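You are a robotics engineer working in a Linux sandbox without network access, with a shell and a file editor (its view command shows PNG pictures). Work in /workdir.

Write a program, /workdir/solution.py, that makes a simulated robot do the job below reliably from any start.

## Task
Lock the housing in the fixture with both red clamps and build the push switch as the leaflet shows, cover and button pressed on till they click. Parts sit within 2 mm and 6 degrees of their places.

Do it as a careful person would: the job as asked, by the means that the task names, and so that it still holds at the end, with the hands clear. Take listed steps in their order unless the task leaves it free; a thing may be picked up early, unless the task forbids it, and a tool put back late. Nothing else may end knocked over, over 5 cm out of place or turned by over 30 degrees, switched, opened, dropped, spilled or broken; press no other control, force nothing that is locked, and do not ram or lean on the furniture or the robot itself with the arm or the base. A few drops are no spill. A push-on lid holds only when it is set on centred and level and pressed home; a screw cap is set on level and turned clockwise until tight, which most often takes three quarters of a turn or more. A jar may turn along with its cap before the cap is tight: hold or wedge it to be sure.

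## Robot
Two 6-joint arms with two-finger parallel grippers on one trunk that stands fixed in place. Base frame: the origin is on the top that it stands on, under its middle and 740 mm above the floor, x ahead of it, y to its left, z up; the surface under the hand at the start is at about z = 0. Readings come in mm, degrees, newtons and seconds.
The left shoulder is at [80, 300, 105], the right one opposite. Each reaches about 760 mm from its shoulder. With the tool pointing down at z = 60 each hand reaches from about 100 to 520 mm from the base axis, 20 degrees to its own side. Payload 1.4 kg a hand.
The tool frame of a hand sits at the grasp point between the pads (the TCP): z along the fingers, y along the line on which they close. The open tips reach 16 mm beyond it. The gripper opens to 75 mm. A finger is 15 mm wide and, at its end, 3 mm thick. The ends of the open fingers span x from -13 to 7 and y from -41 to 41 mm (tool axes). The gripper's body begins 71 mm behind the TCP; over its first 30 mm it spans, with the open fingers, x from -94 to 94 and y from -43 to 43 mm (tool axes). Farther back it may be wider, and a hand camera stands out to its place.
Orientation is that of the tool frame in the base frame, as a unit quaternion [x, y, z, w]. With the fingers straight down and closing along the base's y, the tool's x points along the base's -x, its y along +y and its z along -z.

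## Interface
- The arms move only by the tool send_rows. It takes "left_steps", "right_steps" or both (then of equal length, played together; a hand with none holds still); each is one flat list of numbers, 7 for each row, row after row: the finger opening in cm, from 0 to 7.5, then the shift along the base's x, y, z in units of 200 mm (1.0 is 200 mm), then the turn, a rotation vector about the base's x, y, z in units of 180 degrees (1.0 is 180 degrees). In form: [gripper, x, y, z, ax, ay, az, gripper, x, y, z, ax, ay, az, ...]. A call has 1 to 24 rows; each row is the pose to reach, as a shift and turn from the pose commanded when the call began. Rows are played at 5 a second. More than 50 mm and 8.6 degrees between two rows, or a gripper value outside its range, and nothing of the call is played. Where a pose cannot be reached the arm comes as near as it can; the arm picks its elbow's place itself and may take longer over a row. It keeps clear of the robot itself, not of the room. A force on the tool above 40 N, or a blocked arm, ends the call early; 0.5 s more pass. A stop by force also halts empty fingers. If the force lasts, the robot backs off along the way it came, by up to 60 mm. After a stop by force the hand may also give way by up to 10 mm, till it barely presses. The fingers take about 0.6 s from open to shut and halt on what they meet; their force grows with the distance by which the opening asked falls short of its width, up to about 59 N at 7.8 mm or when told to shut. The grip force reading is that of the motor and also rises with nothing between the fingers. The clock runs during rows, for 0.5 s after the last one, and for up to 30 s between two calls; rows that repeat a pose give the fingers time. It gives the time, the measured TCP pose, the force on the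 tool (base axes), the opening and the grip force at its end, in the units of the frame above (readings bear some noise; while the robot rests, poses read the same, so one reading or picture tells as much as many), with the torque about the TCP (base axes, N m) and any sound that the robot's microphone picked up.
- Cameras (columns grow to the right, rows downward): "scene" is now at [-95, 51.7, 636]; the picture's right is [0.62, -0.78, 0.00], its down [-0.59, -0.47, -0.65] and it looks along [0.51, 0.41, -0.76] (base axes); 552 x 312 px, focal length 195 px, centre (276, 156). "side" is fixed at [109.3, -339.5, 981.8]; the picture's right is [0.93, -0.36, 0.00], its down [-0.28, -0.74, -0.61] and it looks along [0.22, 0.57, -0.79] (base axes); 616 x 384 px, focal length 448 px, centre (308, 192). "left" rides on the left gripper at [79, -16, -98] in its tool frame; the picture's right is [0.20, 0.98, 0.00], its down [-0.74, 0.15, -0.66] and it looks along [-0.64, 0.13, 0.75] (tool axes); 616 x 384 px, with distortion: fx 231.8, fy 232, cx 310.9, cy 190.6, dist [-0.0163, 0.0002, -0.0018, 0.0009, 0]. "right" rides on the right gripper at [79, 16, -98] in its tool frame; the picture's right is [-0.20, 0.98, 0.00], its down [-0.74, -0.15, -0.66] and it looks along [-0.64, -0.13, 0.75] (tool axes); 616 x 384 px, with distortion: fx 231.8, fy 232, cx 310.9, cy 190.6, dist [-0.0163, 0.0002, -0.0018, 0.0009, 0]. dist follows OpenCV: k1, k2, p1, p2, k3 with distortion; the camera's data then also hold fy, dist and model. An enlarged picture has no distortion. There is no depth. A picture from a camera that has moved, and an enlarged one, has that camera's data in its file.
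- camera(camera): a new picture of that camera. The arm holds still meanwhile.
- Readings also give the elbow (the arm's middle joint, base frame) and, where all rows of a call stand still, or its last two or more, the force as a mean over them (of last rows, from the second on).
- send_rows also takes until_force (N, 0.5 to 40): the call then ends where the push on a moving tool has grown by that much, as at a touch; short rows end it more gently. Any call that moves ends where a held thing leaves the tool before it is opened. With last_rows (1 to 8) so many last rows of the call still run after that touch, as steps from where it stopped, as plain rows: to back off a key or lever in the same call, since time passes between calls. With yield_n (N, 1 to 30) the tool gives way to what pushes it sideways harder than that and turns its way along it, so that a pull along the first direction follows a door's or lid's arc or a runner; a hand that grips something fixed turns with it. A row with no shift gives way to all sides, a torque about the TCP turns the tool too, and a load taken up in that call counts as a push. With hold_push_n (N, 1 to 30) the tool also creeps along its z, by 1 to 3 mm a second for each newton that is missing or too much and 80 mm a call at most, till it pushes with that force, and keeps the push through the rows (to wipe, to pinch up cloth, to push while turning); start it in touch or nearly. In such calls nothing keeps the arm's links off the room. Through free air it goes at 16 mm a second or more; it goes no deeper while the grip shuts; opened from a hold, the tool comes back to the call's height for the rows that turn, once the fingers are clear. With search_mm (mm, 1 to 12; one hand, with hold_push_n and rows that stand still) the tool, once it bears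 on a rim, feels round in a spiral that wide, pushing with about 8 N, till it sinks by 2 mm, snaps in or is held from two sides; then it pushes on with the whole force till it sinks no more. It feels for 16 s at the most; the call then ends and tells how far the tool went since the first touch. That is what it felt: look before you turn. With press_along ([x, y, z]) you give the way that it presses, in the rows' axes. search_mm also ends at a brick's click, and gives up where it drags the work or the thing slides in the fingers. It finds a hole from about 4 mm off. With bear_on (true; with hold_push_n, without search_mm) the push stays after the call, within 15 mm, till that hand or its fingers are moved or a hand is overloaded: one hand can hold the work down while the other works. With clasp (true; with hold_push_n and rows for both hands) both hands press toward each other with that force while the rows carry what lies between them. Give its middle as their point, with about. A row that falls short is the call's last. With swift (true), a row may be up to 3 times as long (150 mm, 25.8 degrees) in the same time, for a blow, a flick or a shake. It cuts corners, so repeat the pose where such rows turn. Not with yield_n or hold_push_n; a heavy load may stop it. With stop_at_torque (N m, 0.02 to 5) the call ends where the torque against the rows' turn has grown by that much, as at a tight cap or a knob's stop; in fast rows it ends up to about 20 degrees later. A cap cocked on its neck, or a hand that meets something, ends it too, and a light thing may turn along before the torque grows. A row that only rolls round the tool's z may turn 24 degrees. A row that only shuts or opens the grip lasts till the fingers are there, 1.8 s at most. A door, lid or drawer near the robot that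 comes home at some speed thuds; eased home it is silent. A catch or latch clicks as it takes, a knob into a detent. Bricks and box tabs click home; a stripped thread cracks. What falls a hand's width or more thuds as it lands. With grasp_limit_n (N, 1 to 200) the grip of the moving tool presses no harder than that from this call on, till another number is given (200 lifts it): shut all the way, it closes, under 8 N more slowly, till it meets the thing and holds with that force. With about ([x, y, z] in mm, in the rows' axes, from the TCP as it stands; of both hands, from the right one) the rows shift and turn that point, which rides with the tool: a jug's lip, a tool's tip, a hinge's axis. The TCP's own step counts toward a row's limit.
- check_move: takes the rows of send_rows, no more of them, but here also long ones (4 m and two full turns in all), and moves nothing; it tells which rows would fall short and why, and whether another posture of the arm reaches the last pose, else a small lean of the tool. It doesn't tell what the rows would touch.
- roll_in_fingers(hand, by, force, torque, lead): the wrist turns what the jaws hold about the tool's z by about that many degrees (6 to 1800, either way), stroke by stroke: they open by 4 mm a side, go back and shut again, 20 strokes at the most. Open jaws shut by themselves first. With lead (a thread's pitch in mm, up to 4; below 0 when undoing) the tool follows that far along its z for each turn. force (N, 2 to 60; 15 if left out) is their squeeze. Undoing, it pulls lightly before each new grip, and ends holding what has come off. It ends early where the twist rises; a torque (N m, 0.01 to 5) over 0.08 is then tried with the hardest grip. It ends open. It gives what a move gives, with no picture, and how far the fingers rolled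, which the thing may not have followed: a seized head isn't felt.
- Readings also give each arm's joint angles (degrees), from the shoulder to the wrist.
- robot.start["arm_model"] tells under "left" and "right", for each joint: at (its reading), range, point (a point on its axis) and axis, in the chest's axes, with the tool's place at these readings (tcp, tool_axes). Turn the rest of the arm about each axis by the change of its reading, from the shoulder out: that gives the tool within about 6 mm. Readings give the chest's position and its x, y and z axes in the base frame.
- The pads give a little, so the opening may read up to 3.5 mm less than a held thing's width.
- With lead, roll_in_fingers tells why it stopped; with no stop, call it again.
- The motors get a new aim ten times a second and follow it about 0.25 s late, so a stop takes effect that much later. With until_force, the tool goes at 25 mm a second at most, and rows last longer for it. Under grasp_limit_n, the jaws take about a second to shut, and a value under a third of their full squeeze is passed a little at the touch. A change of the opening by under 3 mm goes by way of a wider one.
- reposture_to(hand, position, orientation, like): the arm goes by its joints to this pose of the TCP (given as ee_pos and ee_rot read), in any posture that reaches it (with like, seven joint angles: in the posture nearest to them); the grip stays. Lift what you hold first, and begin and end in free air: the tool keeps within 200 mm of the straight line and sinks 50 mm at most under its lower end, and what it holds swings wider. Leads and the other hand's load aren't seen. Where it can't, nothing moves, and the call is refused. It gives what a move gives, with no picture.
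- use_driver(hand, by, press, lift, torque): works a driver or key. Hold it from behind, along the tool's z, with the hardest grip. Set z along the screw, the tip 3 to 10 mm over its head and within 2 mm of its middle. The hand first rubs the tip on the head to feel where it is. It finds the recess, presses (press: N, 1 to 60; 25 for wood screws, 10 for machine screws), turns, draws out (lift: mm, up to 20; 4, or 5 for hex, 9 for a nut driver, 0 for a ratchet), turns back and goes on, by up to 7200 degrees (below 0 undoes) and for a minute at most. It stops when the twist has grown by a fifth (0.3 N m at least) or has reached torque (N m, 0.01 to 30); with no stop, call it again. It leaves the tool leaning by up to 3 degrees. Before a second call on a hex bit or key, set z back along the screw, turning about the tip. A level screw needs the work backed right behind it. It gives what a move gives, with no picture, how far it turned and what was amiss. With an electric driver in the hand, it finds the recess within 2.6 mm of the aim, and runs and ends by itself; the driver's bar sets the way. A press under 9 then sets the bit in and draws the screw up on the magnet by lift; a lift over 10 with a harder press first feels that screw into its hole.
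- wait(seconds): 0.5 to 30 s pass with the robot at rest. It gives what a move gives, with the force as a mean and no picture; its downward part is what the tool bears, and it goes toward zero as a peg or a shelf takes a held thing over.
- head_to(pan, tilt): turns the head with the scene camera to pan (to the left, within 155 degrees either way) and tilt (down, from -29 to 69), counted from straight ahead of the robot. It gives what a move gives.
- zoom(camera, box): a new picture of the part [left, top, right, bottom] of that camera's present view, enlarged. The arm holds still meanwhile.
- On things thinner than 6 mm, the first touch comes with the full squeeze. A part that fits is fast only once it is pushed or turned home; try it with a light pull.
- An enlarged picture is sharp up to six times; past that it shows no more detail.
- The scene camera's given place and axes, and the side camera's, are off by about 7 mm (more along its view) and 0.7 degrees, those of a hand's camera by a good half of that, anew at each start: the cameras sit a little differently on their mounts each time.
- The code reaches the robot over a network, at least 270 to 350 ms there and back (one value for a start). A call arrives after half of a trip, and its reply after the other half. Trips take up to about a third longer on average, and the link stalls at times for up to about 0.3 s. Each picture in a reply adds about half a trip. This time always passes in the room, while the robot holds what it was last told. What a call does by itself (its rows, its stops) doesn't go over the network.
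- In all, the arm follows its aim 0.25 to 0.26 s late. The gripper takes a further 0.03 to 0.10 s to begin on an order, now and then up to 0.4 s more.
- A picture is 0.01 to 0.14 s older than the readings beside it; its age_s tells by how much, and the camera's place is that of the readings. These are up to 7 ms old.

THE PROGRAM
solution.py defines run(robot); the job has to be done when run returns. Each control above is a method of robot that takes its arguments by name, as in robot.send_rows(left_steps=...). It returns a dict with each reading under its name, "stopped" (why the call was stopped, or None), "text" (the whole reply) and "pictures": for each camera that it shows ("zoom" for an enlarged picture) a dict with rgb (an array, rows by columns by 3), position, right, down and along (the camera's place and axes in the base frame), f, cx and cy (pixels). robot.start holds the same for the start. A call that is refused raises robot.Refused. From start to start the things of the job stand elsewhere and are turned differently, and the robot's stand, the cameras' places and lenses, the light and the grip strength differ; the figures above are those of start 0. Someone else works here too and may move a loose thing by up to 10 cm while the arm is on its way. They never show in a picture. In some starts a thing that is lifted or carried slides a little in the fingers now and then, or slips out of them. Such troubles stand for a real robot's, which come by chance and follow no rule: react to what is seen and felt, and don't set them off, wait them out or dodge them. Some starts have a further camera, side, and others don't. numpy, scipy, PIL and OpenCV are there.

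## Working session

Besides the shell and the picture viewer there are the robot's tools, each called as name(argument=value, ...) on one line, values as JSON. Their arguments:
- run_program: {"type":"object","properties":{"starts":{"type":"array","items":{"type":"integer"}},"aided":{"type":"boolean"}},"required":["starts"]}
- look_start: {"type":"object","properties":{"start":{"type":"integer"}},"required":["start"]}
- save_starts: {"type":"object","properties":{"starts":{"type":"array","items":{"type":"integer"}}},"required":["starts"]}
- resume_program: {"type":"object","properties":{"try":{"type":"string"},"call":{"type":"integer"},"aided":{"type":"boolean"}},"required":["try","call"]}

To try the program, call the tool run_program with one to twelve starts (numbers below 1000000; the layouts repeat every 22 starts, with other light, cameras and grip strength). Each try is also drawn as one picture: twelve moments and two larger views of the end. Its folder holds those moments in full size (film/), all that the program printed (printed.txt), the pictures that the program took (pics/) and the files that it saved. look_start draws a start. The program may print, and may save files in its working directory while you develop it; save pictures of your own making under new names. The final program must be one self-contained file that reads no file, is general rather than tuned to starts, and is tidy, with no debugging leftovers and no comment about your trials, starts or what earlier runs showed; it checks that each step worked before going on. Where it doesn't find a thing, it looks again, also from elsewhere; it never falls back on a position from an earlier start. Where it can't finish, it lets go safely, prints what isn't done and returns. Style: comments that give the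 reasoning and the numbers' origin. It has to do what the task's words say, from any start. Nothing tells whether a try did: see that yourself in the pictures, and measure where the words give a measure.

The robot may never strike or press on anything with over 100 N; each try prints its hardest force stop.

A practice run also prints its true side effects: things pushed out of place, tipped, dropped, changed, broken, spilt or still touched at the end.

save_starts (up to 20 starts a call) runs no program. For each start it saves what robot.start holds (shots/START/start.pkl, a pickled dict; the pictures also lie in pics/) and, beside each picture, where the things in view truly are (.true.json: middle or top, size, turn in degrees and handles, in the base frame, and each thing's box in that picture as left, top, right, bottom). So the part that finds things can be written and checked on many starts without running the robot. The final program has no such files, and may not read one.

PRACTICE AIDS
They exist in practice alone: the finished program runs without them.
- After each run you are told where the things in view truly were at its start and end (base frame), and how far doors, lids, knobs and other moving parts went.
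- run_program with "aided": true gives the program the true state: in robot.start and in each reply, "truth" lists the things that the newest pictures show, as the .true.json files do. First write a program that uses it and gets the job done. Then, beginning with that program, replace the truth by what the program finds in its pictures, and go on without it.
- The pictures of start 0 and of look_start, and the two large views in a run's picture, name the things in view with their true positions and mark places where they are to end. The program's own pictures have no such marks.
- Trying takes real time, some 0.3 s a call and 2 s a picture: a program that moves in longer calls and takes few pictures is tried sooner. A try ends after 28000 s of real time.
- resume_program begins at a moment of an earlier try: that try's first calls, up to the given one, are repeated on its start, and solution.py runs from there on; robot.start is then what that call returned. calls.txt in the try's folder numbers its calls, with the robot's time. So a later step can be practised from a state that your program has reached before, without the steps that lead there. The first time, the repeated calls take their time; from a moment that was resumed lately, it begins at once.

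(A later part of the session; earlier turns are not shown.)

```bash
cd /workdir && cat parts/80_planning.py; cat ed.py; cat tr.sh; cat harness.py
```

```text
# ======================================================================================
# Choosing grasps.  Costs are in rough units of risk: under 3 is easy, over 10 is a last resort.
# ======================================================================================

# A seat lies in the frame of its base.  On the way down the part's foot passes the gates, where it
# first has to be in line with something.  The depth is how far down the fingers may take hold; at an
# opening of span both fingertips fit on its top, to press it.
Seat = namedtuple("Seat", "base x y z gates depth span snaps", defaults=[False])
SEATS = {
    "housing": Seat("fixture", 0, 0, NEST_FLOOR, (NEST_TOP,), 8.5, 34),
    "contact unit": Seat("housing", 0, -7, 7, (HOUSING_TOP,), 9, 15),
    "orange terminal": Seat("housing", -34, -7, 7, (HOUSING_TOP,), 9, 0),
    "green terminal": Seat("housing", 34, -7, 7, (HOUSING_TOP,), 9, 0),
    "first cord grip": Seat("housing", -34, 17, 7, (HOUSING_TOP,), 8, 0),
    "second cord grip": Seat("housing", 34, 17, 7, (HOUSING_TOP,), 8, 0),
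    "lamp": Seat("housing", 0, 17, 7, (HOUSING_TOP,), 12, 0),
    "cover": Seat("housing", 0, 0, 17, (28, HOUSING_TOP), 13, 40, snaps=True),
    "button": Seat("housing", 0, -7, 39.5, (46,), 10, 0, snaps=True),
}
PAD = np.array([0, 0, TIP - 4])         # the middle of the part of the pads that grips
PITCHES = range(-50, 41, 10)            # beyond these the camera or the gripper's rail meets the bench
STAGING = 8.0                           # the cost of setting a part down and taking it anew
RAKE_DEPTH = 6                          # how much deeper than a part's edge the fingers go, where they can
STROKES = np.arange(0, 106, 15)         # lengths by which a part may be raked; in longer ones it gets away sideways

# Further handles of upright parts, as (x, y, height of the top, turn of the closing line, width):
# the walls between the housing's pockets and the contact unit's plunger.
HANDLES = {"housing": [(x, -7, HOUSING_TOP, yaw, 9.2) for x in (-18, 18) for yaw in (90, 270)],
           "contact unit": [(0, 0, 39, yaw, 7.0) for yaw in range(0, 360, 30)]}
# Where no square grasp will do, the fingers may close askew, by these (turn, slope); the part gives way.
SKEWS = list(product((0, -12, 12, -24, 24), repeat=2))

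# T is the tool's pose in the part once it is held, and width the part's between the pads; as the fingers
# begin to shut, these are the approach and the span.  The cost tells how awkward the hold is.
Grasp = namedtuple("Grasp", "T width cost approach span", defaults=[0, None, None])
# A pose on the bench, and the cost that is left from there.
Stage = namedtuple("Stage", "place rest cost")


def pinch(point, yaw, pitch, slope=0):
    """The tool with its pads at a point, closing along y turned by the yaw, leaning about that line."""
    R = rot_z(yaw) @ rot_x(slope) @ rot_y(pitch) @ DOWN
    return pose(R, point - R @ PAD)


def backed_off(T, distance, vertical):
    """Tool poses drawn back, either straight up or along the fingers."""
    return shift(z=distance) @ T if vertical else T @ shift(z=-distance)


def extent(kind, rest):
    """Lowest and highest corner of the block by which a part is gripped, when it lies in this rest."""
    x, y, z = kind.size
    corners = apply(rest, lattice((-x / 2, x / 2), (-y / 2, y / 2), (0, z)))
    return corners.min(0), corners.max(0)


def grasps(name, T, skews=SKEWS[:1]):
    """Ways to take a part that lies as T does between the pads.  One that is not upright is taken
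    by its middle, so that it can be set down on another face.  A long one may be taken near an end."""
    kind, holds, found = kind_of(name), [], []
    rest = max(kind.rests(), key=lambda rest: rest[2, :3] @ T[2, :3])
    low, high = extent(kind, rest)
    for yaw in range(0, 360, 30 if kind.period == 0 and abs(rest[2, 2]) > 0.9 else 90):
        if kind.period and np.abs(rot_z(yaw)[:, 1] @ rest[:3, :3]).max() < 0.9:
            continue        # the pads would meet its corners
        length, width = (high - low)[[1, 0] if yaw % 180 == 90 else [0, 1]]
        for along in (0, -36, 36) if length > 100 else (0,):
            x, y, _ = (low + high) / 2 + along * rot_z(yaw)[:, 0]
            depth = SEATS[name].depth if tilt_of(rest) < 1 else high[2] / 2 + 7
            holds.append((x, y, high[2] - depth, yaw, width, abs(along) / 18))
    if tilt_of(rest) < 1:
        holds += [(x, y, top - 9, yaw, width, 2) for x, y, top, yaw, width in HANDLES.get(name, ())]
    for (x, y, lowest, yaw, width, cost), pitch, (turn, slope) in product(holds, PITCHES, skews):
        skew = np.radians(np.hypot(turn, slope))
        span = width / np.cos(skew) + 24 * np.tan(skew)         # the part faces up to 24 mm of each finger
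        if span < FULL_OPENING - 8:
            # The lowest corner of the fingertips is at the given height; on a slope, that of the upper one.
            below_pad = 4 * np.cos(np.radians(pitch)) + 6 * abs(np.sin(np.radians(pitch)))
            point = np.array([x, y, max(lowest - width / 2 * np.tan(np.radians(abs(slope))), 2.5) + below_pad])
            found.append(Grasp(inv(rest) @ pinch(point, yaw, pitch), width, cost + (pitch / 25) ** 2 + (turn / 12) ** 2 + (slope / 9) ** 2,
                               inv(rest) @ pinch(point, yaw + turn, pitch, slope), span))
    return found


class Planner(Finder):
    def __init__(self, robot):
        super().__init__(robot)
        self.failures = []          # (side, tool pose) of attempts that came to nothing
        self.stages = {}

    def seat(self, name, turn=0.0, z=None):
        seat = SEATS[name]
        return self.pose(seat.base) @ upright(seat.x, seat.y, turn, seat.z if z is None else z)

    def misgivings(self, arm, poses):
        """A cost for tool poses like those that failed before, and for calling on the farther arm."""
        costs = np.full(len(poses), 1.5 * (arm.side != self.order[0]))
        for side, T in self.failures:
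            apart = np.linalg.norm((poses - T)[:, :3, 3], axis=1) / 40, np.linalg.norm((poses - T)[:, :3, :3], axis=(1, 2)) / 0.5
            costs += 4 * (side == arm.side) * np.exp(-np.square(apart).sum(0))
        return costs

    def awkwardness(self, arm, poses, openings, solids, needed, vertical):
        """A cost for each tool pose and the last 40 mm to it; infinite where it cannot be done or
        leaves less than the needed room (mm)."""
        poses, openings = np.reshape(poses, (-1, 4, 4)), np.round(openings) + np.zeros(len(poses))
        joints = np.stack([arm.solve(backed_off(poses, distance, vertical)) for distance in (0, 15, 40)], 1)
        room = arm.room(joints).min(1)
        stretch = np.maximum(STRETCHED - (joints - arm.offsets)[..., 2].min(1), 0)      # leaves no reach for corrections
        costs = np.where(room > 1, 3 / (1 + np.abs(room)) + np.square(stretch / 7), np.inf)
        for opening in np.unique(openings):
            index = np.flatnonzero(np.isfinite(costs) & (openings == opening))
            if len(index):
                # The floor is let down by what the hand's balls allow for errors, as the bench has been measured.
                # A guard is only roughly known, and at worst the robot refuses the move, so it may be tried.
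                clear = self.clearance(arm, joints[index].reshape(-1, 6), opening, solids, floor=-3, daring=14).reshape(-1, 3).min(1)
                costs[index] += np.interp(arm.guard(joints[index, 0], opening), (-12, -2, 2, 12), (30, 20, 5, 0))
                costs[index] += np.where(clear > needed, 2 / (1 + np.abs(clear - needed)), np.inf)
        return costs + self.misgivings(arm, poses)

    def pick_costs(self, arm, name, options):
        """Cost and finger opening for each grasp.  The fingers stray by up to 4 mm as they come down,
        so they open wide where there is room."""
        solids, poses = self.obstacles(arm, name), self.pose(name) @ [grasp.approach for grasp in options]
        best, spans = (np.full(len(options), np.inf), np.zeros(len(options))), np.array([grasp.span for grasp in options])
        for gap in (19, 12, 7):
            openings = np.minimum(2 * np.ceil((spans + gap) / 2), FULL_OPENING)
            costs = self.awkwardness(arm, poses, openings, solids, 2.5 if gap > 7 else 0.5, self.belief.parent[name] is not None)
            costs += np.array([grasp.cost for grasp in options]) + np.square(np.maximum(19 - (openings - spans), 0) / 4.5)
            best = np.minimum(costs, best[0]), np.where(costs < best[0], openings, best[1])
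        body = apply(self.pose(name), kind_of(name).corners[::2])
        for k in np.flatnonzero(np.isfinite(best[0])):      # the hand camera has to see the part
            best[0][k] += 30 * hidden(body, apply(poses[k], arm.mount[:3, 3]), solids).mean() ** 2
        return best

    def fitting_costs(self, arm, name, options):
        """Cost and best turn in its seat for each grasp.  The camera has to look down into the seat,
        which it does up to a lean of about 35 degrees."""
        turns, solids = np.arange(0, 360, kind_of(name).period or 45), self.obstacles(arm, name)
        leans, costs = 180 - np.array([tilt_of(grasp.T) for grasp in options]), np.full((len(options), len(turns)), np.inf)
        usable = np.flatnonzero(leans < 35)
        if len(usable):
            poses = [self.seat(name, turn, SEATS[name].z + 3) @ options[k].T for k in usable for turn in turns]
            openings = np.repeat([options[k].width + 4 for k in usable], len(turns))
            costs[usable] = self.awkwardness(arm, poses, openings, solids, 0.5, True).reshape(len(usable), -1)
        off_middle = np.array([norm(apply(grasp.T, PAD)[:2]) for grasp in options])      # it would tilt under the push
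        return costs.min(1) + (leans / 25) ** 2 + (off_middle / 12) ** 2, turns[costs.argmin(1)]

    def free_places(self, name):
        """Level poses on bare bench where a part has room: at up to 20 spots, well apart, by preference
        roomy, in easy reach and near to where it is."""
        kind, solids = kind_of(name), self.solids((*SIDES, name))
        cells = GRID[ndimage.binary_erosion(ndimage.binary_closing(self.bench, iterations=2), iterations=2)]
        room = np.min([solid.distance(cells + (0, 0, 5)) for solid in solids], 0) - min(kind.size) / 2
        reach, away = (np.linalg.norm((cells - point)[:, :2], axis=1) for point in (shoulder(self.order[0]), self.pose(name)[:3, 3]))
        merit, spots = np.where(room > 25, np.minimum(room, 90) - 0.3 * np.maximum(np.abs(reach - 380) - 100, 0) - 0.15 * away, -np.inf), []
        while len(spots) < 20 and np.isfinite(merit).any():
            spots.append(cells[merit.argmax()])
            merit[np.linalg.norm(cells - spots[-1], axis=1) < 75] = -np.inf
        places = np.reshape([upright(*spot[:2], yaw) for spot in spots for yaw in range(0, 360, 30)], (-1, 4, 4))
        return places[gaps(carried(places, self.load_points(name, shift(z=2))), 0, solids) > 15]

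    def list_stages(self, name):
        """Where a part could be set down.  Upright, the cost left is that of the best grasp from which
        it can be fitted; on its side it needs one more turn in the air, upside down two."""
        if name not in self.stages:
            places = self.free_places(name)
            options, left = grasps(name, np.eye(4)), np.full(len(places), 1.5 * STAGING)
            for arm in self.arms.values():
                fitting = self.fitting_costs(arm, name, options)[0]
                for k in np.argsort(fitting)[:min(10, np.isfinite(fitting).sum())]:
                    picking = self.awkwardness(arm, places @ options[k].T, min(options[k].width + 19, FULL_OPENING),
                                               self.obstacles(arm, name), 2.5, False)
                    left = np.minimum(left, picking + options[k].cost + fitting[k])
            self.stages[name] = [Stage(places, rest, left if tilt_of(rest) < 1 else STAGING * (1 + tilt_of(rest) / 90))
                                 for rest in kind_of(name).rests()[:6]]
        return self.stages[name]

    def staging(self, arm, name, grasp):
        """The best way to set down a part in this hold, as (cost, its pose at the touch, its pose at rest).
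        It may touch down on an edge, leaning by under half the angle at which it would topple."""
        kind, best, solids = kind_of(name), (np.inf, None, None), self.obstacles(arm, name)
        for places, rest, left in self.list_stages(name):
            tool, (low, high) = rest @ grasp.T, extent(kind, rest)
            pitch = np.degrees(np.arctan2(tool[2, 0], -tool[2, 2]))
            topple = np.degrees(np.arctan2(np.abs(tool[1::-1, 1]) @ (high - low)[:2], high[2]))
            lean = pitch - np.clip(pitch, -42, 30)
            if abs(tool[2, 1]) > 0.45 or abs(lean) > topple / 2 + 10:
                continue
            lean = np.clip(lean, -topple / 2, topple / 2)
            touch = from_twist(np.r_[0, 0, 0, -lean * tool[:3, 1]]) @ rest
            touch = shift(z=-apply(touch, kind.corners)[:, 2].min()) @ touch
            costs = STAGING + left + abs(lean) / 8 + np.linalg.norm((places - self.pose(name))[:, :3, 3], axis=1) / 400
            trial = np.flatnonzero((costs < best[0]) & (arm.room(arm.solve(places @ touch @ grasp.T)) > 1))
            trial = trial[np.argsort(costs[trial])[:30]]
            costs = costs[trial] + self.awkwardness(arm, places[trial] @ touch @ grasp.T, min(grasp.width + 14, FULL_OPENING), solids, 2.5, False)
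            if len(trial) and costs.min() < best[0]:
                best = costs.min(), places[trial[costs.argmin()]] @ touch, places[trial[costs.argmin()]] @ rest
        return best

    def choose_grasp(self, name):
        """The cost, arm, grasp and opening that bring a part to its seat most easily, at once or by stages."""
        best = (np.inf,)
        for skews, enough in ((SKEWS[:1], 2 * STAGING), (SKEWS[1:], np.inf)):
            options, choices = grasps(name, self.pose(name), skews), []
            for arm in self.arms.values():
                picking, openings = self.pick_costs(arm, name, options)
                usable = np.argsort(picking)[:min(np.isfinite(picking).sum(), 60)]
                fitting = self.fitting_costs(arm, name, [options[k] for k in usable])[0]
                choices += [(picking[k], cost, arm, options[k], openings[k]) for k, cost in zip(usable, fitting)]
            best = min([best] + [(picking + fitting, *choice) for picking, fitting, *choice in choices], key=lambda choice: choice[0])
            for picking, _, arm, grasp, opening in sorted(choices, key=lambda choice: choice[0])[:30]:
                if picking + STAGING + 2 < best[0]:
                    best = min(best, (picking + self.staging(arm, name, grasp)[0], arm, grasp, opening), key=lambda choice: choice[0])
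            if best[0] < enough:
                break
        say("choice", name, round(best[0], 1), np.isfinite(best[0]) and (best[1].side, fmt(best[2].T), fmt(inv(best[2].T) @ best[2].approach), best[3]))
        return best

    def unease(self, name, places):
        """How badly (mm) places on the bench suit a part: beyond a steep hand's reach, close to a shoulder, or hemmed in."""
        reach = reach_of(places)
        room = np.min([solid.distance(places * (1, 1, 0) + (0, 0, 5)) for solid in self.solids((*SIDES, name))], 0)
        return np.maximum(reach - 480, 0) + np.maximum(200 - reach, 0) + np.maximum(45 - room, 0)

    def catches(self, name):
        """Where fingertips could rake a part, as (cost, point, direction, gain for each length of stroke).
        They should reach 7 mm beyond its trailing edge.  On its top they only catch in a pocket, or
        tip it over, which brings it nearer too."""
        T, solids, found = self.pose(name), self.solids((*SIDES, name)), []
        body = [solid.moved(T) for solid in kind_of(name).shape.solids if solid.radius > 9]      # not the plunger
        middle = np.r_[body[0].middle[:2], max(solid.corners[:, 2].max() for solid in body) - 2]
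        outline = self.load_points(name, shift(z=3) @ T)
        far = reach_of(middle) > 680
        for way, side, _ in (rot_z(bearing).T for bearing in range(0, 360, 20)):
            room = gaps(outline + (STROKES[:, None] * way)[:, None], 0, solids)
            free = room > min(3, room[0] - 0.5)
            gains = (self.unease(name, middle[None]) - self.unease(name, middle + STROKES[:, None] * way)) * free.cumprod()
            for aside, beyond in product((0, -0.25, 0.25), (7, 3, -6, -14, -24) if far else (7,)) if gains.max() > 10 else ():
                ray = middle + aside * np.ptp(outline @ side) * side - np.arange(-40, 80)[:, None] * way
                within = ray[np.min([solid.distance(ray) for solid in body], 0) < 0.5]
                if len(within) > 8 - beyond:
                    found.append(((7 - beyond) / 4 + 2 * (beyond < 0) + 8 * abs(aside), within[-1] - beyond * way, way, gains))
        return sorted(found, key=lambda catch: catch[0] - catch[3].max() / 20)

    def choose_stroke(self, name):
        """The cost, the arm, the tool's pose in the part and the move by which to rake a part to a better place.
        A hand that leans should be drawn back along itself, or it may squeeze the part outward."""
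        T, tips, best = self.pose(name), lattice((-6, 6), (-2.8, 2.8), [TIP]), (np.inf,)
        own = [solid.moved(T) for solid in kind_of(name).shape.solids]
        for (cost, point, way, gains), arm in product(self.catches(name), self.arms.values()):
            if cost - gains.max() / 20 > best[0]:
                break
            x, y, _ = point - shoulder(arm.side)
            turns = [rot_z(np.degrees(np.arctan2(y, x))) @ rot_y(pitch) @ rot_z(roll) @ DOWN
                     for pitch in (*range(-72, -40, 3), *range(-40, 41, 10)) for roll in range(-112, 113, 16)]
            poses = np.array([pose(R, point - R @ tips[(tips @ R[2]).argmin()]) for R in turns])
            deeper = shift(z=-RAKE_DEPTH * (reach_of(point) < CLOSE))
            joints = arm.solve(np.array([shift(*length * way) @ deeper @ poses for length in STROKES]))
            solids, usable, rooms = self.obstacles(arm, name), np.flatnonzero(arm.room(joints[0]) > 0), np.full(len(poses), 30.0)
            usable = usable[self.clearance(arm, arm.solve(shift(z=10) @ poses[usable]), 0, own) > 0.5]
            costs = cost + 1 + poses[:, 2, 2] + 8 * (np.linalg.norm(poses[:, :2, 2], axis=1) + poses[:, :3, 2] @ way)
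            costs += self.misgivings(arm, poses)
            for length, gain, along in zip(STROKES, gains, joints):
                usable = usable[arm.room(along[usable]) > 0]
                rooms[usable] = np.minimum(rooms[usable], self.clearance(arm, along[usable], 0, solids, floor=-4))
                usable = usable[rooms[usable] > 1]
                for k in usable if gain > 10 else ():
                    best = min(best, (costs[k] + 6 / (1 + rooms[k]) - gain / 20, arm, inv(T) @ poses[k], length * way), key=lambda choice: choice[0])
        say("stroke", name, best[0], len(best) > 1 and (best[1].side, fmt(T @ best[2]), np.round(best[1].solve(T @ best[2])), best[3], apply(best[2], (0, 0, TIP))))
        return best
def sub(f,a,b,n=1):
    import glob
    p=glob.glob(f'/workdir/parts/{f}*.py')[0];s=open(p).read()
    assert s.count(a)>=1,(f,a[:60]);assert n==0 or s.count(a)==n,(f,a[:60],s.count(a))
    open(p,'w').write(s.replace(a,b))
def between(f,a,z,b):
    import glob
    p=glob.glob(f'/workdir/parts/{f}*.py')[0];s=open(p).read()
    i=s.index(a);j=s.index(z,i) if z else len(s);open(p,'w').write(s[:i]+b+s[j:])
#!/bin/bash
# tr.sh RUN [from] [to] [grep -v pattern]
sed 's/np.float64//g;s/np.float32//g;s/array//g;s/  */ /g' /workdir/runs/$1*/trace.txt | awk -v a=${2:-0} -v b=${3:-9999} '{n=$0; sub(/^\[ */,"",n); n=n+0; if($0 ~ /^\[/) on=(n>=a && n<=b); if(on) print}' | grep -Ev "${4:- fit | route | settle |hints|inspect|FIND|FOUND|plates|deliver}" | cut -c1-${W:-190}
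# dev only: tracing wrappers round the final-style parts
from lib import *
import lib,os,traceback
class Wrap:
    def __init__(s,robot):
        s._r=robot;s.start=robot.start;s.Refused=robot.Refused;s.n=0;s.last=robot.start;s.truth={};s.clock=0;s.note(robot.start)
    def note(s,r):
        s.clock=r.get('clock',s.clock)
        if r.get('truth'): s.truth=r['truth']
    def __getattr__(s,n):
        if n.startswith('_'): raise AttributeError(n)
        def call(**kw):
            r=getattr(s._r,n)(**kw);s.n+=1;s.note(r)
            if 'clock' in r:
                s.last=r
                odd=[l for l in r['text'].splitlines() if not l.startswith(('clock','left_','right_','chest','head pan','left joints allow','right joints allow'))]
                odd=[l for l in odd if not l.startswith("stops so far")]
                if odd or r["stopped"]: say('  TEXT',n,r['stopped'],' | '.join(odd)[:300])
            return r
        return call
    def __getstate__(s): return {k:v for k,v in s.__dict__.items() if k not in('_r','Refused','last')}
    def __setstate__(s,d): s.__dict__.update(d)
W=[None];T0=time.time();TRACE=[]
def say(*a):
    if not TRACE: TRACE.append(open('trace.txt','w'))
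    print(f'[{W[0].n:3d}]',*a,file=TRACE[0],flush=True)
def wrap_robot(robot):
    TRACE.clear();W[0]=Wrap(robot);return W[0]
def fmt(T): return '(%.1f %.1f %.1f | %.1f %.1f %.1f)'%tuple(to_twist(T))
_fit=Cell.fit
def fit(self,view,name,expected=None):
    t=time.time();E=self.pose(name) if expected is None else expected;d=self.belief.doubt(view.camera,name)
    f=_fit(self,view,name,expected)
    say(f'   fit {name} sup {f.support:.2f} mer {f.merit:.2f} L{f.length:.0f} f{view.f:.0f} off',fmt(inv(E)@f.T),'sig %.1f %.1f'%(np.sqrt(np.trace(d[:3,:3])),np.sqrt(np.trace(d[3:,3:]))),f'{time.time()-t:.1f}s')
    os.makedirs('fits',exist_ok=True);o=self.occluders(view,[name])
    if max(view.size)<1000:
        view.im=draw(view,kind_of(name).shape,f.T,o,im=getattr(view,'im',None));cv2.imwrite(f'fits/{W[0].n:03d}.jpg',view.im,[1,85])
    pickle.dump(dict(rgb=cv2.imencode('.png',view.rgb)[1],f=view.f,centre=view.centre,T=view.T,E=E,fit=f.T,doubt=d,others=[x for x in o if norm(x.middle-E[:3,3])<250],name=name),open(f'fits/{W[0].n:03d}_{name.split()[0]}.pkl','wb')) if os.path.exists('/workdir/KEEP') else None
    return f
Cell.fit=fit
_settle=Arm.settle
def settle(self,T,*a,**k):
    n=W[0].n;e0=fmt(inv(self.T)@T);r=_settle(self,T,*a,**k);say(f'   settle {e0} -> {fmt(inv(self.T)@T)} in {W[0].n-n}');return r
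Arm.settle=settle
_travel=Cell.travel
def travel(self,arm,goal):
    t=time.time();r=_travel(self,arm,goal);say(f'   travel {arm.side} {np.round(goal)} err {np.round(arm.joints-goal,1)} {time.time()-t:.1f}s');return r
def checkpoint(obj,label):
    pickle.dump(obj,open(f'cp_{label}.pkl','wb'));say('CHECKPOINT',label,'call',W[0].n)
def restore(robot,path):
    obj=pickle.load(open(path,'rb'));w=obj.robot;w._r=robot;w.Refused=robot.Refused;w.last=robot.start;W[0]=w;TRACE.clear();return obj
lib.say=say;lib.fmt=fmt
KEY={'contact unit':'contact','orange terminal':'orange','green terminal':'green','first cord grip':'cord','second cord grip':'cord'}
def seed(cell,S):
    B=cell.belief;rng=np.random.default_rng(0)
    for name in ['fixture','leaflet',*PARTS]:
        T=truepose(S,KEY.get(name,name))[name.startswith('second')]
        T=shift(*rng.normal(0,3,2))@T;B.put(name,T,level_spread(T,5,.3,.1,2));cell.known.add(name)
    for name,end in CLAMPS.items(): B.put(name,clamp_pose(end,0),spread(.3,.3,.3,.1,.1,2),'fixture');cell.known.add(name)
def fetch(cell,arm,name):
    B=cell.belief
    V=cell.viewpoints(arm,cell.pose(name)[:3,3],190,but=(name,));cell.travel(arm,V[0]);say(name,cell.look(arm,name),fmt(cell.pose(name)))
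    G=grasps(kind_of(name),np.eye(4),SEATS[name].depth,(-30,-20,-10,0,10,20,30))
    p,op=cell.pick_costs(arm,name,cell.pose(name),G);f,turn=cell.fitting_costs(arm,name,G);k=np.argmin(p+f)
    say('grasp',k,fmt(G[k].T),op[k],turn[k],(p+f)[k])
    if not np.isfinite((p+f)[k]): return None
    cell.pick(arm,name,G[k],op[k]);say('held',arm.opening,fmt(inv(B.value[name])))
    return turn[k]

_advance=Job.advance
def advance(self,name):
    pickle.dump(self,open(f'cp_{W[0].n:03d}.pkl','wb'));say('ADVANCE',name,'clock',W[0].clock)
    return _advance(self,name)
Job.advance=advance
_find=Finder.find
def find(self,name):
    say('FIND',name);r=_find(self,name);say('FOUND',name,fmt(self.pose(name)));return r
Finder.find=find
_route=Cell.route
def route(self,arm,goal):
    t=time.time();r=_route(self,arm,goal);say(f'   route {arm.side} {np.round(goal)} {None if r is None else len(r)} {time.time()-t:.1f}s');return r
Cell.route=route
def devrun(robot,path=None):
    job=restore(robot,path) if path else Job(wrap_robot(robot))
    try:
        job.build();job.finish()
    except Exception: say(traceback.format_exc());print(traceback.format_exc()[-600:])
    say('END clock',W[0].clock)
def seeded(robot):
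    S=int(os.getcwd().split('start')[-1].split('_')[0])%22;J=Job(wrap_robot(robot))
    for name in ['fixture','leaflet',*PARTS]:
        P=truepose(S,KEY.get(name,name))
        if len(P)>name.startswith('second'): T=P[name.startswith('second')];J.belief.put(name,T,level_spread(T,3,.3,.1,2));J.known.add(name)
    for name,end in CLAMPS.items(): J.belief.put(name,clamp_pose(end,0),spread(.3,.3,.3,.1,.1,2),'fixture');J.known.add(name)
    J.order.sort(key=lambda side: norm(J.pose('fixture')[:3,3]-shoulder(side)))
    J.bench=J.in_range(GRID)&(GRID[...,0]>120)&(np.linalg.norm(GRID-J.pose('fixture')[:3,3],axis=2)<330)
    return J,S
```

```bash
cd /workdir && W=200 ./tr.sh 049_start77 400 470
```

```text
[409] entry (0.1 0.1 4.0 | 1.4 1.1 -0.1)
[410] down (-0.3 0.6 28.5 | 0.8 0.7 -0.1) -0.7 []
[411] seen (0.1 0.0 27.9 | 0.8 0.8 -0.1)
[421] entry (0.4 0.4 5.1 | 0.8 0.8 -0.1)
[422] down (0.2 0.6 29.7 | 0.4 0.5 -0.1) -1.7 []
[423] seen (0.3 0.4 29.4 | 0.3 0.5 -0.1)
[427] entry (1.7 -0.0 5.0 | 0.2 -0.1 -0.1)
[428] down (1.7 0.1 26.8 | -0.7 -0.7 -0.1) -2.7 []
[429] seen (1.9 -0.3 26.5 | -0.8 -0.8 -0.1)
[437] entry (-1.2 -0.2 5.1 | 1.4 0.4 -0.4)
[438] down (-1.9 1.0 28.2 | 1.1 0.1 -0.4) 2.8 []
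[439] seen (-1.9 0.9 28.4 | 1.1 0.1 -0.4)
[449] entry (-0.1 -1.0 4.1 | 1.3 0.4 0.0)
[450] down (0.2 -1.5 27.7 | 0.7 -0.1 0.1) 0.5 []
[451] seen (0.3 -1.7 27.6 | 0.6 -0.1 0.0)
[468] entry (-0.1 1.6 4.2 | 1.3 0.1 -0.0)
[469] down (-0.4 2.0 28.7 | 0.9 -0.2 0.0) 1.0 []
[470] seen (-0.2 1.6 28.5 | 0.7 -0.3 -0.0)
```

```bash
cd /workdir && W=220 ./tr.sh 049_start77 385 440 "hints|inspect" | head -90; W=220 ./tr.sh 049_start77 470 700 | head -80
```

```text
[386] settle (1.7 0.8 -4.5 | -0.5 -1.2 -0.8) -> (2.3 0.4 -0.2 | -0.0 -0.1 -0.7) in 2
[388] fit cover sup 0.86 mer 0.85 L1442 f393 off (-0.7 1.6 0.4 | 0.1 0.2 -0.2) sig 1.8 0.6 0.7s
[391] settle (0.3 -3.9 -2.4 | -0.0 -0.2 0.1) -> (-1.4 0.6 -1.2 | -1.2 -0.3 0.3) in 3
[392] fit cover sup 0.86 mer 0.86 L1472 f407 off (0.3 0.7 0.9 | 0.1 0.1 -0.0) sig 1.4 0.4 0.5s
[392] settle (-0.5 0.3 -1.4 | -1.1 -0.2 0.3) -> (-0.5 0.3 -1.4 | -1.1 -0.2 0.3) in 0
[393] closed 55.6 56.0 56.0
[395] fit cover sup 0.86 mer 0.85 L1389 f402 off (0.8 -0.2 -0.1 | -0.7 -0.1 -0.2) sig 1.5 2.7 0.4s
[395] ADVANCE cover clock 923.5
[395] deliver cover 0.6293372537495532 inf False
[395] route left [-10. 16. -6. -12. -1. 55.] 3 0.5s
[397] fit fixture sup 0.82 mer 0.82 L1078 f345 off (0.7 -0.4 -0.2 | -0.4 0.2 -0.0) sig 3.6 0.9 0.8s
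[397] fit housing sup 0.62 mer 0.62 L1016 f345 off (-0.3 0.2 -0.5 | 0.0 -0.3 0.1) sig 0.6 0.4 0.2s
[397] fit cover sup 0.83 mer 0.82 L1139 f345 off (-0.0 -0.1 0.0 | 0.0 0.0 -0.1) sig 0.9 1.6 0.6s
[400] settle (1.2 0.2 18.1 | -0.2 0.1 -0.4) -> (-0.1 -0.1 0.8 | -0.9 0.2 0.1) in 3
[401] fit fixture sup 0.79 mer 0.79 L1368 f345 off (0.0 -0.9 -0.2 | -0.1 0.1 0.1) sig 1.8 0.5 1.3s
[401] fit housing sup 0.70 mer 0.69 L713 f345 off (-0.5 -0.0 -0.5 | 0.0 -0.3 0.2) sig 0.5 0.3 0.2s
[401] fit cover sup 0.85 mer 0.85 L1153 f345 off (0.0 -0.0 0.1 | -0.0 -0.0 0.0) sig 0.9 1.6 0.4s
[403] settle (-0.6 0.4 1.0 | -1.0 0.2 -0.1) -> (-0.5 -0.1 1.7 | -1.0 0.6 -0.1) in 2
[404] fit fixture sup 0.80 mer 0.79 L1358 f345 off (-0.0 -0.5 -0.7 | -0.1 0.2 -0.1) sig 0.8 0.3 1.1s
[404] fit housing sup 0.68 mer 0.67 L763 f345 off (-0.5 -0.0 -0.4 | 0.0 -0.2 0.1) sig 0.4 0.2 0.2s
[404] fit cover sup 0.87 mer 0.87 L1185 f345 off (-0.0 0.0 0.0 | 0.0 -0.0 0.0) sig 0.9 1.6 0.4s
[405] settle (-0.8 -0.2 1.8 | -1.0 0.5 -0.1) -> (-0.5 0.2 0.4 | -0.9 0.4 0.0) in 1
[406] fit fixture sup 0.82 mer 0.81 L1382 f345 off (-0.0 -0.3 0.2 | -0.0 0.2 -0.0) sig 0.6 0.2 0.9s
[406] fit housing sup 0.69 mer 0.69 L620 f345 off (-0.1 0.0 -0.2 | 0.0 -0.2 0.0) sig 0.4 0.2 0.3s
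[406] fit cover sup 0.84 mer 0.84 L1157 f345 off (-0.0 -0.0 0.0 | -0.0 0.1 0.0) sig 0.9 1.6 0.7s
[408] settle (-0.9 -0.1 0.2 | -0.8 0.4 -0.0) -> (-0.1 -0.0 -0.1 | -0.6 0.5 0.0) in 2
[409] fit fixture sup 0.82 mer 0.81 L1386 f345 off (0.1 -0.4 -0.5 | -0.1 0.1 -0.0) sig 0.8 0.2 1.0s
[409] fit housing sup 0.73 mer 0.72 L775 f345 off (-0.5 -0.0 -0.4 | 0.0 -0.1 0.1) sig 0.4 0.2 0.1s
[409] fit cover sup 0.85 mer 0.85 L1161 f345 off (0.0 -0.0 -0.0 | -0.0 -0.0 0.0) sig 0.9 1.6 0.2s
[409] entry (0.1 0.1 4.0 | 1.4 1.1 -0.1)
[410] down (-0.3 0.6 28.5 | 0.8 0.7 -0.1) -0.7 []
[411] fit fixture sup 0.83 mer 0.82 L1405 f345 off (-0.2 0.0 -0.1 | -0.0 0.1 -0.1) sig 0.9 0.3 0.8s
[411] fit housing sup 0.71 mer 0.71 L639 f345 off (-0.3 0.1 -0.3 | 0.0 -0.2 0.0) sig 0.4 0.2 0.1s
[411] fit cover sup 0.80 mer 0.80 L1185 f345 off (-0.1 0.0 0.0 | 0.0 0.1 -0.0) sig 0.9 1.6 0.2s
[411] seen (0.1 0.0 27.9 | 0.8 0.8 -0.1)
[413] settle (0.3 0.7 0.7 | -0.1 0.3 -0.1) -> (-0.5 -0.3 0.3 | 0.2 0.1 0.0) in 1
[414] fit fixture sup 0.82 mer 0.82 L1397 f344 off (0.1 -0.3 0.1 | -0.0 0.1 0.0) sig 1.1 0.3 0.8s
[414] fit housing sup 0.70 mer 0.69 L626 f344 off (-0.2 0.1 -0.2 | 0.1 -0.2 0.0) sig 0.5 0.2 0.1s
[414] fit cover sup 0.84 mer 0.84 L1160 f344 off (0.0 -0.0 -0.0 | 0.0 -0.0 0.0) sig 0.9 1.6 0.3s
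[417] settle (-0.8 -0.7 0.2 | 0.2 0.0 -0.0) -> (-0.2 0.2 0.7 | 0.0 0.2 -0.0) in 3
[418] fit fixture sup 0.83 mer 0.83 L1382 f345 off (-0.1 -0.1 0.3 | -0.0 0.1 -0.0) sig 1.0 0.3 0.8s
[418] fit housing sup 0.71 mer 0.70 L625 f345 off (-0.2 0.1 -0.2 | 0.0 -0.2 0.1) sig 0.5 0.2 0.1s
[418] fit cover sup 0.85 mer 0.85 L1170 f345 off (-0.0 0.0 -0.0 | 0.0 0.0 0.0) sig 0.9 1.6 0.2s
[420] settle (-0.7 -0.4 0.5 | 0.2 0.1 -0.0) -> (-0.3 0.6 0.5 | -0.0 0.3 -0.1) in 2
[421] fit fixture sup 0.81 mer 0.81 L1373 f345 off (-0.1 0.3 0.4 | -0.0 0.2 -0.1) sig 0.7 0.2 0.8s
[421] fit housing sup 0.73 mer 0.72 L761 f345 off (-0.3 0.1 -0.3 | 0.0 -0.2 0.1) sig 0.4 0.2 0.1s
[421] fit cover sup 0.85 mer 0.85 L1175 f345 off (-0.0 0.0 -0.0 | -0.0 0.0 -0.0) sig 0.9 1.6 0.3s
[421] settle (-0.6 0.1 0.6 | 0.0 0.2 -0.1) -> (-0.6 0.1 0.6 | 0.0 0.2 -0.1) in 0
[421] entry (0.4 0.4 5.1 | 0.8 0.8 -0.1)
[422] down (0.2 0.6 29.7 | 0.4 0.5 -0.1) -1.7 []
[423] fit fixture sup 0.83 mer 0.82 L1410 f345 off (0.0 -0.0 0.1 | 0.0 0.2 -0.1) sig 0.8 0.2 0.7s
[423] fit housing sup 0.71 mer 0.71 L630 f345 off (-0.1 0.0 -0.2 | 0.0 -0.2 0.0) sig 0.4 0.2 0.1s
[423] fit cover sup 0.80 mer 0.80 L1189 f345 off (-0.0 0.0 0.0 | 0.0 0.0 -0.0) sig 0.9 1.6 0.2s
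[423] seen (0.3 0.4 29.4 | 0.3 0.5 -0.1)
[426] settle (0.9 0.1 -1.1 | 0.6 -0.2 -0.0) -> (0.0 0.1 0.9 | 0.6 -0.4 0.0) in 2
[427] fit fixture sup 0.84 mer 0.84 L1378 f345 off (0.2 -0.4 0.1 | -0.0 0.2 -0.0) sig 1.0 0.3 1.0s
[427] fit housing sup 0.67 mer 0.67 L609 f345 off (-0.0 0.1 -0.2 | 0.0 -0.1 0.0) sig 0.5 0.2 0.1s
[427] fit cover sup 0.80 mer 0.80 L1168 f345 off (0.0 -0.0 0.0 | 0.0 -0.0 0.0) sig 0.9 1.6 0.4s
[427] settle (-0.2 -0.1 0.5 | 0.6 -0.6 -0.1) -> (-0.2 -0.1 0.5 | 0.6 -0.6 -0.1) in 0
[427] entry (1.7 -0.0 5.0 | 0.2 -0.1 -0.1)
[428] down (1.7 0.1 26.8 | -0.7 -0.7 -0.1) -2.7 []
[429] fit fixture sup 0.85 mer 0.84 L1407 f348 off (0.2 -0.3 -0.2 | -0.0 0.1 -0.1) sig 1.0 0.3 0.8s
[429] fit housing sup 0.70 mer 0.70 L615 f348 off (-0.2 0.1 -0.3 | 0.0 -0.2 0.0) sig 0.4 0.2 0.1s
[429] fit cover sup 0.80 mer 0.80 L1136 f348 off (0.1 -0.0 0.0 | -0.0 -0.1 0.1) sig 0.9 1.6 0.3s
[429] seen (1.9 -0.3 26.5 | -0.8 -0.8 -0.1)
[432] settle (-3.9 -0.1 -0.2 | 1.7 -1.7 -0.0) -> (-0.6 -0.5 1.3 | -0.4 -0.4 -0.2) in 2
[433] fit fixture sup 0.83 mer 0.82 L1404 f345 off (-0.2 0.0 0.8 | -0.0 0.2 -0.1) sig 1.7 0.5 0.7s
[433] fit housing sup 0.54 mer 0.54 L791 f345 off (-0.1 0.0 -0.2 | 0.1 -0.2 0.1) sig 0.5 0.3 0.2s
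[433] fit cover sup 0.84 mer 0.84 L1166 f345 off (-0.0 0.0 0.0 | -0.0 0.1 -0.0) sig 0.9 1.6 0.4s
[434] settle (-0.8 -1.4 0.8 | -0.3 -0.5 -0.2) -> (0.1 -0.1 0.8 | -0.6 -0.3 -0.3) in 1
[435] fit fixture sup 0.82 mer 0.81 L1403 f345 off (-0.4 0.4 -0.1 | -0.1 0.2 -0.0) sig 0.7 0.3 1.1s
[435] fit housing sup 0.61 mer 0.59 L937 f345 off (-0.3 0.1 -0.3 | 0.1 -0.5 0.1) sig 0.4 0.2 0.4s
[435] fit cover sup 0.85 mer 0.85 L1152 f345 off (-0.0 -0.0 -0.0 | 0.0 0.0 -0.0) sig 0.9 1.6 0.4s
[436] settle (-0.6 -0.9 0.8 | -0.5 -0.2 -0.3) -> (-0.0 -0.0 1.2 | -0.7 -0.1 -0.3) in 1
[437] fit fixture sup 0.80 mer 0.80 L1378 f345 off (-0.2 0.1 -0.1 | 0.0 0.3 -0.0) sig 0.6 0.2 1.3s
[437] fit housing sup 0.55 mer 0.54 L946 f345 off (-0.0 0.0 -0.2 | 0.1 -0.2 0.1) sig 0.4 0.2 0.2s
[437] fit cover sup 0.85 mer 0.85 L1152 f345 off (-0.0 -0.0 -0.0 | 0.0 -0.0 -0.0) sig 0.9 1.6 0.4s
[437] settle (-0.2 -0.6 0.6 | -0.6 -0.2 -0.4) -> (-0.2 -0.6 0.6 | -0.6 -0.2 -0.4) in 0
[437] entry (-1.2 -0.2 5.1 | 1.4 0.4 -0.4)
[438] down (-1.9 1.0 28.2 | 1.1 0.1 -0.4) 2.8 []
[439] fit fixture sup 0.79 mer 0.79 L1398 f345 off (0.2 -0.2 -0.1 | -0.0 0.2 -0.1) sig 0.9 0.3 0.8s
[439] fit housing sup 0.59 mer 0.58 L977 f345 off (0.0 -0.0 -0.2 | 0.1 -0.4 0.1) sig 0.4 0.2 0.1s
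[439] fit cover sup 0.80 mer 0.80 L1157 f345 off (-0.0 -0.0 0.0 | -0.0 0.0 0.0) sig 0.9 1.6 0.3s
[439] seen (-1.9 0.9 28.4 | 1.1 0.1 -0.4)
[470] seen (-0.2 1.6 28.5 | 0.7 -0.3 -0.0)
[471] SETBACK the cover does not go in 
[473] ADVANCE cover clock 1062.4
[489] entry (-0.3 0.3 4.1 | 1.3 1.1 0.3)
[490] down (-0.3 0.2 27.5 | 0.7 0.7 0.3) 1.4 []
[491] seen (-0.0 -0.1 27.8 | 0.6 0.7 0.2)
[496] entry (0.3 0.1 4.8 | 0.6 0.7 0.2)
[497] down (0.1 0.4 29.3 | 0.2 0.5 0.2) -0.8 []
[498] seen (0.2 0.1 29.5 | 0.2 0.4 0.2)
[507] entry (1.3 0.6 5.6 | 0.5 0.3 0.2)
[508] down (1.1 0.8 30.1 | 0.1 -0.0 0.2) 0.6 []
[509] seen (1.3 0.5 30.0 | 0.0 -0.1 0.2)
[522] entry (-1.1 -0.3 4.7 | 1.0 0.7 -0.2)
[523] down (-1.4 0.1 28.9 | 0.7 0.4 -0.3) 1.5 []
[524] seen (-1.6 -0.4 28.6 | 0.5 0.4 -0.3)
[532] entry (0.4 -1.0 5.1 | 0.8 -0.1 -0.4)
[533] down (0.4 -1.0 28.9 | 0.2 -0.5 -0.3) -1.0 []
[534] seen (0.2 -1.1 28.6 | 0.1 -0.6 -0.4)
[545] entry (0.6 0.8 3.5 | 0.9 0.6 0.1)
[546] down (0.3 1.3 28.8 | 0.8 0.5 0.1) 2.2 []
[547] seen (0.4 1.1 28.9 | 0.7 0.4 0.1)
[548] SETBACK the cover does not go in 
[550] ADVANCE cover clock 1192.3
[558] entry (-0.0 0.0 3.1 | 0.9 0.5 0.0)
[559] down (0.6 -0.6 27.0 | 0.4 0.0 0.0) 1.4 []
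[560] seen (0.5 -0.7 27.2 | 0.3 -0.1 0.1)
[567] entry (0.2 0.2 5.8 | 0.9 0.1 0.2)
[568] down (-0.2 0.6 27.8 | 0.3 -0.3 0.2) -0.9 []
[569] seen (-0.3 0.5 28.1 | 0.2 -0.4 0.2)
[575] entry (1.0 0.6 3.2 | 1.5 0.8 0.1)
[576] down (0.9 0.6 26.7 | 1.0 0.5 0.1) -0.7 []
[577] seen (1.2 0.4 26.7 | 0.9 0.3 0.0)
[584] entry (-0.9 0.2 5.5 | 0.9 1.4 0.0)
[585] down (-1.4 0.7 26.4 | 0.1 0.9 0.0) -2.4 []
[586] seen (-1.4 0.6 27.0 | 0.1 0.9 -0.0)
[590] entry (-0.3 -0.6 5.1 | 0.2 0.9 0.0)
[591] down (-0.5 -0.4 29.1 | -0.3 0.5 0.0) -1.8 []
[592] seen (-0.3 -0.7 29.4 | -0.4 0.5 0.0)
[607] entry (0.1 1.7 4.2 | 0.2 0.4 -0.0)
[608] down (0.3 2.3 28.1 | -0.2 -0.1 -0.0) 0.1 []
[609] seen (0.3 1.9 28.4 | -0.3 -0.1 -0.0)
[610] SETBACK the cover does not go in 
[612] ADVANCE cover clock 1334.1
[619] ADVANCE cover clock 1348.7
[619] choice cover 1.3 ('left', '(0.0 0.0 21.4 | 0.0 180.0 0.0)', '(0.0 0.0 0.0 | 0.0 0.0 0.0)', (75.0))
[626] closed 55.5 56.0 56.0
[628] ADVANCE cover clock 1370.7
[641] entry (0.3 0.7 4.5 | 0.6 0.3 -0.4)
[642] down (1.1 -1.7 22.0 | -1.4 -0.5 -0.4) -1.4 []
[643] seen (1.1 -1.7 22.1 | -1.4 -0.4 -0.4)
[647] entry (0.2 0.0 5.4 | 0.8 0.6 0.3)
[648] TEXT send_rows None heard: snap
[648] down (-0.3 -0.1 16.6 | 0.1 0.5 0.3) 11.6 ['heard: snap']
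[652] seat cover (-0.3 0.1 -0.3 | -0.3 0.2 0.1)
[652] ADVANCE button clock 1428.2
[652] choice button 1.2 ('left', '(-1.0 1.7 20.2 | 85.6 148.2 -7.5)', '(0.0 0.0 0.0 | 0.0 0.0 0.0)', (44.0))
[666] closed 22.4 24.0 24.0
[668] ADVANCE button clock 1469.5
[673] entry (-0.1 0.5 4.4 | -1.0 -0.5 0.1)
[674] down (-0.0 0.8 37.8 | -0.9 -0.4 0.1) 9.4 []
[675] TEXT send_rows None heard: snap
[675] push 6 (0.1 -8.6 118.7 | -150.2 86.0 13.8) 14.2 ['heard: snap']
[679] seat button (0.4 -0.1 -0.4 | -0.7 -0.1 -179.9)
[680] END clock 1516.7
```

```bash
cd /workdir && ls runs/049_start77/ | head -40; sed -n 395,425p runs/049_start77/calls.txt | cut -c1-260
```

```text
calls.txt
cp_068.pkl
cp_078.pkl
cp_110.pkl
cp_124.pkl
cp_139.pkl
cp_157.pkl
cp_175.pkl
cp_183.pkl
cp_184.pkl
cp_192.pkl
cp_199.pkl
cp_215.pkl
cp_228.pkl
cp_262.pkl
cp_286.pkl
cp_296.pkl
cp_315.pkl
cp_324.pkl
cp_338.pkl
cp_350.pkl
cp_382.pkl
cp_395.pkl
cp_473.pkl
cp_550.pkl
cp_612.pkl
cp_619.pkl
cp_628.pkl
cp_652.pkl
cp_668.pkl
film
film.png
fits
pics
printed.txt
solution.py
trace.txt
395 923.9 s zoom
396 930.7 s send_rows
397 931.1 s zoom
398 934.7 s send_rows
399 936.2 s send_rows
400 937.7 s send_rows
401 938.0 s zoom
402 941.6 s send_rows
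403 943.1 s send_rows
404 943.5 s zoom
405 947.0 s send_rows
406 947.4 s zoom
407 950.6 s send_rows
408 952.1 s send_rows
409 952.6 s zoom
410 955.9 s send_rows
411 956.4 s zoom
412 959.5 s send_rows
413 961.1 s send_rows
414 961.5 s zoom
415 964.6 s send_rows
416 966.0 s send_rows
417 967.5 s send_rows
418 967.9 s zoom
419 970.8 s send_rows
420 972.3 s send_rows
421 972.7 s zoom
422 975.9 s send_rows
423 976.3 s zoom
424 979.4 s send_rows
425 980.9 s send_rows
```

```bash
cd /workdir && grep -n "HOUSING_TOP *[=,]\|NEST_TOP *[=,]" parts/30_models.py | head; W=240 ./tr.sh 049_start78 243 275 "hints|inspect"; cat runs/049_start78/printed.txt | head -20; ls runs/049_start78/pics | sed -n 1,400p | awk -F_ '$1>=240 && $1<=256' | tr '\n' ' '
```

```text
7:NEST_FLOOR, NEST_TOP = 62.0, 68.7       # heights of the fixture's nest
8:HOUSING_TOP = 22.0
29:    shape.body(box(146.5, 76, 6), 61.7, NEST_TOP, bevel=0.5)
71:    shape.body(box(98, 50.3), 16, HOUSING_TOP, bevel=1.0)
[245] fit fixture sup 0.56 mer 0.56 L3714 f557 off (-0.2 0.3 0.5 | 0.1 -0.0 0.0) sig 1.9 0.5 1.4s
[245] fit housing sup 0.40 mer 0.37 L3181 f557 off (-0.3 0.4 0.2 | 0.2 0.3 0.2) sig 0.4 0.2 0.2s
[245] fit second cord grip sup 0.67 mer 0.67 L462 f557 off (-0.3 0.2 0.5 | -0.3 0.0 0.1) sig 2.1 1.2 0.3s
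[245] seat second cord grip (-0.2 0.0 0.7 | -0.2 0.1 0.1)
[245] ADVANCE lamp clock 603.6
[245] choice lamp 6.2 ('left', '(-4.9 -2.8 36.3 | -39.0 145.5 10.4)', '(0.0 0.0 0.0 | 0.0 0.0 0.0)', (32.0))
[245] route left [ -8. 58. -55. -28. 18. 35.] 2 0.5s
[247] fit lamp sup 0.58 mer 0.57 L985 f1080 off (2.3 -1.8 1.8 | -0.6 -0.1 3.6) sig 4.2 4.6 1.5s
[249] TEXT send_rows stopped in row 1 (left hand): the force on the tool passed its limit at 40 N (the readings are from after the stop); the commanded pose is now the measured one stopped in row 1 (left hand): the force on the tool passed 
[249] SETBACK the left arm reports: stopped in row 1 (left hand): the force on the tool passed its limit at 40 N (the readings are from after the stop); the commanded pose is now the measured one 
[250] ADVANCE lamp clock 621.2
[250] choice lamp 5.5 ('left', '(-4.9 2.9 36.3 | 39.0 145.5 -10.4)', '(0.0 0.0 0.0 | 0.0 0.0 0.0)', (32.0))
[251] route left [ -1. 53. -46. -35. -12. -21.] 2 1.8s
[254] fit lamp sup 0.62 mer 0.62 L1043 f1115 off (-1.1 -0.8 -0.2 | 0.0 0.2 1.4) sig 3.8 2.2 1.8s
[255] settle (3.9 -1.5 4.2 | -0.8 1.0 -1.4) -> (-2.8 -0.8 -2.7 | -0.8 -0.3 -1.2) in 1
[257] fit lamp sup 0.57 mer 0.56 L1063 f1000 off (0.7 -0.6 0.5 | 0.1 0.3 -0.3) sig 2.3 1.6 0.8s
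[260] settle (3.5 -1.7 3.0 | 0.4 0.9 0.1) -> (-0.0 -0.6 0.5 | 0.4 0.3 0.3) in 3
[261] fit lamp sup 0.55 mer 0.54 L1088 f1031 off (-0.1 -0.3 -1.0 | 0.1 0.2 -0.5) sig 1.8 1.4 6.1s
[265] settle (1.1 -0.9 1.6 | 0.7 0.5 0.7) -> (0.7 1.0 -1.0 | 0.2 0.4 0.7) in 4
[266] closed 10.7 11.6 11.6
[268] fit lamp sup 0.48 mer 0.46 L821 f1052 off (-0.6 0.2 2.0 | -0.4 -0.2 -0.1) sig 1.8 2.7 7.8s
[268] ADVANCE lamp clock 659.7
[268] deliver lamp 3.2034358997060384 inf False
[268] route left [-15. -2. 15. -42. -7. -13.] 2 1.5s
[271] fit fixture sup 0.51 mer 0.51 L1858 f426 off (1.2 -0.5 -0.3 | 0.1 -0.4 -0.0) sig 3.8 0.9 15.1s
[271] fit housing sup 0.48 mer 0.47 L2297 f426 off (-0.3 0.3 0.0 | 0.2 -0.1 0.1) sig 0.5 0.3 0.4s
[271] fit lamp sup 0.58 mer 0.58 L336 f426 off (-0.2 0.1 0.2 | -0.5 -1.0 -0.0) sig 1.3 1.7 0.8s
setback: something is in the right arm's way
setback: the left arm reports: stopped in row 1 (left hand): the force on the tool passed its limit at 40 N (the readings are from after the stop); the commanded pose is now the measured one
the switch is built and clamped
242_zoom.json 242_zoom.png 250_zoom.json 250_zoom.png 252_zoom.json 252_zoom.png 256_zoom.json 256_zoom.png 
```

```bash
cd /workdir && sed -n 243,256p runs/049_start78/calls.txt; ls runs/049_start78/pics | tail -30 | tr '\n' ' '; ls runs/049_start78/fits/*.jpg | awk -F/ '{print $4}' | tr '\n' ' '; ls runs/049_start78/film; cat g5.py
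```

```text
243 601.2 s send_rows
244 603.6 s send_rows
245 604.0 s zoom
246 612.7 s send_rows
247 613.1 s zoom
248 616.3 s send_rows
249 617.4 s send_rows
250 621.2 s send_rows
251 622.7 s reposture_to
252 629.0 s send_rows
253 633.6 s send_rows
254 634.0 s zoom
255 636.4 s send_rows
256 638.4 s send_rows
356_zoom.json 356_zoom.png 359_zoom.json 359_zoom.png 361_zoom.json 361_zoom.png 364_zoom.json 364_zoom.png 371_zoom.json 371_zoom.png 374_zoom.json 374_zoom.png 377_zoom.json 377_zoom.png 382_zoom.json 382_zoom.png 384_zoom.json 384_zoom.png 387_zoom.json 387_zoom.png 391_zoom.json 391_zoom.png 399_zoom.json 399_zoom.png 401_zoom.json 401_zoom.png 405_zoom.json 405_zoom.png 411_zoom.json 411_zoom.png 024.jpg 026.jpg 028.jpg 030.jpg 053.jpg 057.jpg 060.jpg 063.jpg 068.jpg 070.jpg 074.jpg 076.jpg 079.jpg 086.jpg 088.jpg 091.jpg 094.jpg 101.jpg 104.jpg 107.jpg 110.jpg 116.jpg 119.jpg 121.jpg 123.jpg 127.jpg 129.jpg 131.jpg 137.jpg 139.jpg 142.jpg 145.jpg 147.jpg 151.jpg 153.jpg 157.jpg 160.jpg 163.jpg 165.jpg 168.jpg 171.jpg 173.jpg 177.jpg 180.jpg 184.jpg 186.jpg 190.jpg 192.jpg 195.jpg 197.jpg 200.jpg 202.jpg 207.jpg 214.jpg 216.jpg 220.jpg 222.jpg 225.jpg 228.jpg 234.jpg 236.jpg 239.jpg 241.jpg 245.jpg 247.jpg 254.jpg 257.jpg 261.jpg 268.jpg 271.jpg 282.jpg 284.jpg 286.jpg 290.jpg 292.jpg 295.jpg 297.jpg 300.jpg 302.jpg 306.jpg 309.jpg 313.jpg 316.jpg 318.jpg 321.jpg 327.jpg 330.jpg 333.jpg 338.jpg 340.jpg 343.jpg 347.jpg 354.jpg 356.jpg 360.jpg 366.jpg 00_0s.png
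01_53s.png
02_82s.png
03_118s.png
04_160s.png
05_203s.png
06_269s.png
07_341s.png
08_429s.png
09_545s.png
10_724s.png
11_888s.png
from lib import *
import harness,lib
run,a,b,cp=sys.argv[1],int(sys.argv[2]),int(sys.argv[3]),sys.argv[4]
job=pickle.load(open(f'runs/{run}/cp_{cp}.pkl','rb'));arm=job.arms['left'];print('errors',job.belief.value['left'])
calls=[l.split() for l in open(f'runs/{run}/calls.txt')];calls=[c for c in calls if c and c[0].isdigit()]
P=[c for c in calls if c[3] in('zoom','camera')];F=sorted(glob.glob(f'runs/{run}/pics/*.json'));F=[f for f in F if '/000_' not in f]
print(len(P),len(F))
for c,f in zip(P,F):
    if a<=int(c[0])<=b:
        d=json.load(open(f));T=pose(np.array([d['right'],d['down'],d['along']]).T,d['position']);q=joints_at('left',T@inv(arm.mount))
        print(c[0],c[1],f[-13:],d['age_s'],np.round(q,1),np.round(arm.belief.bias('left',q),1),np.round(T[:3,3]))
print([' '.join(c) for c in calls if a<=int(c[0])<=b])
```

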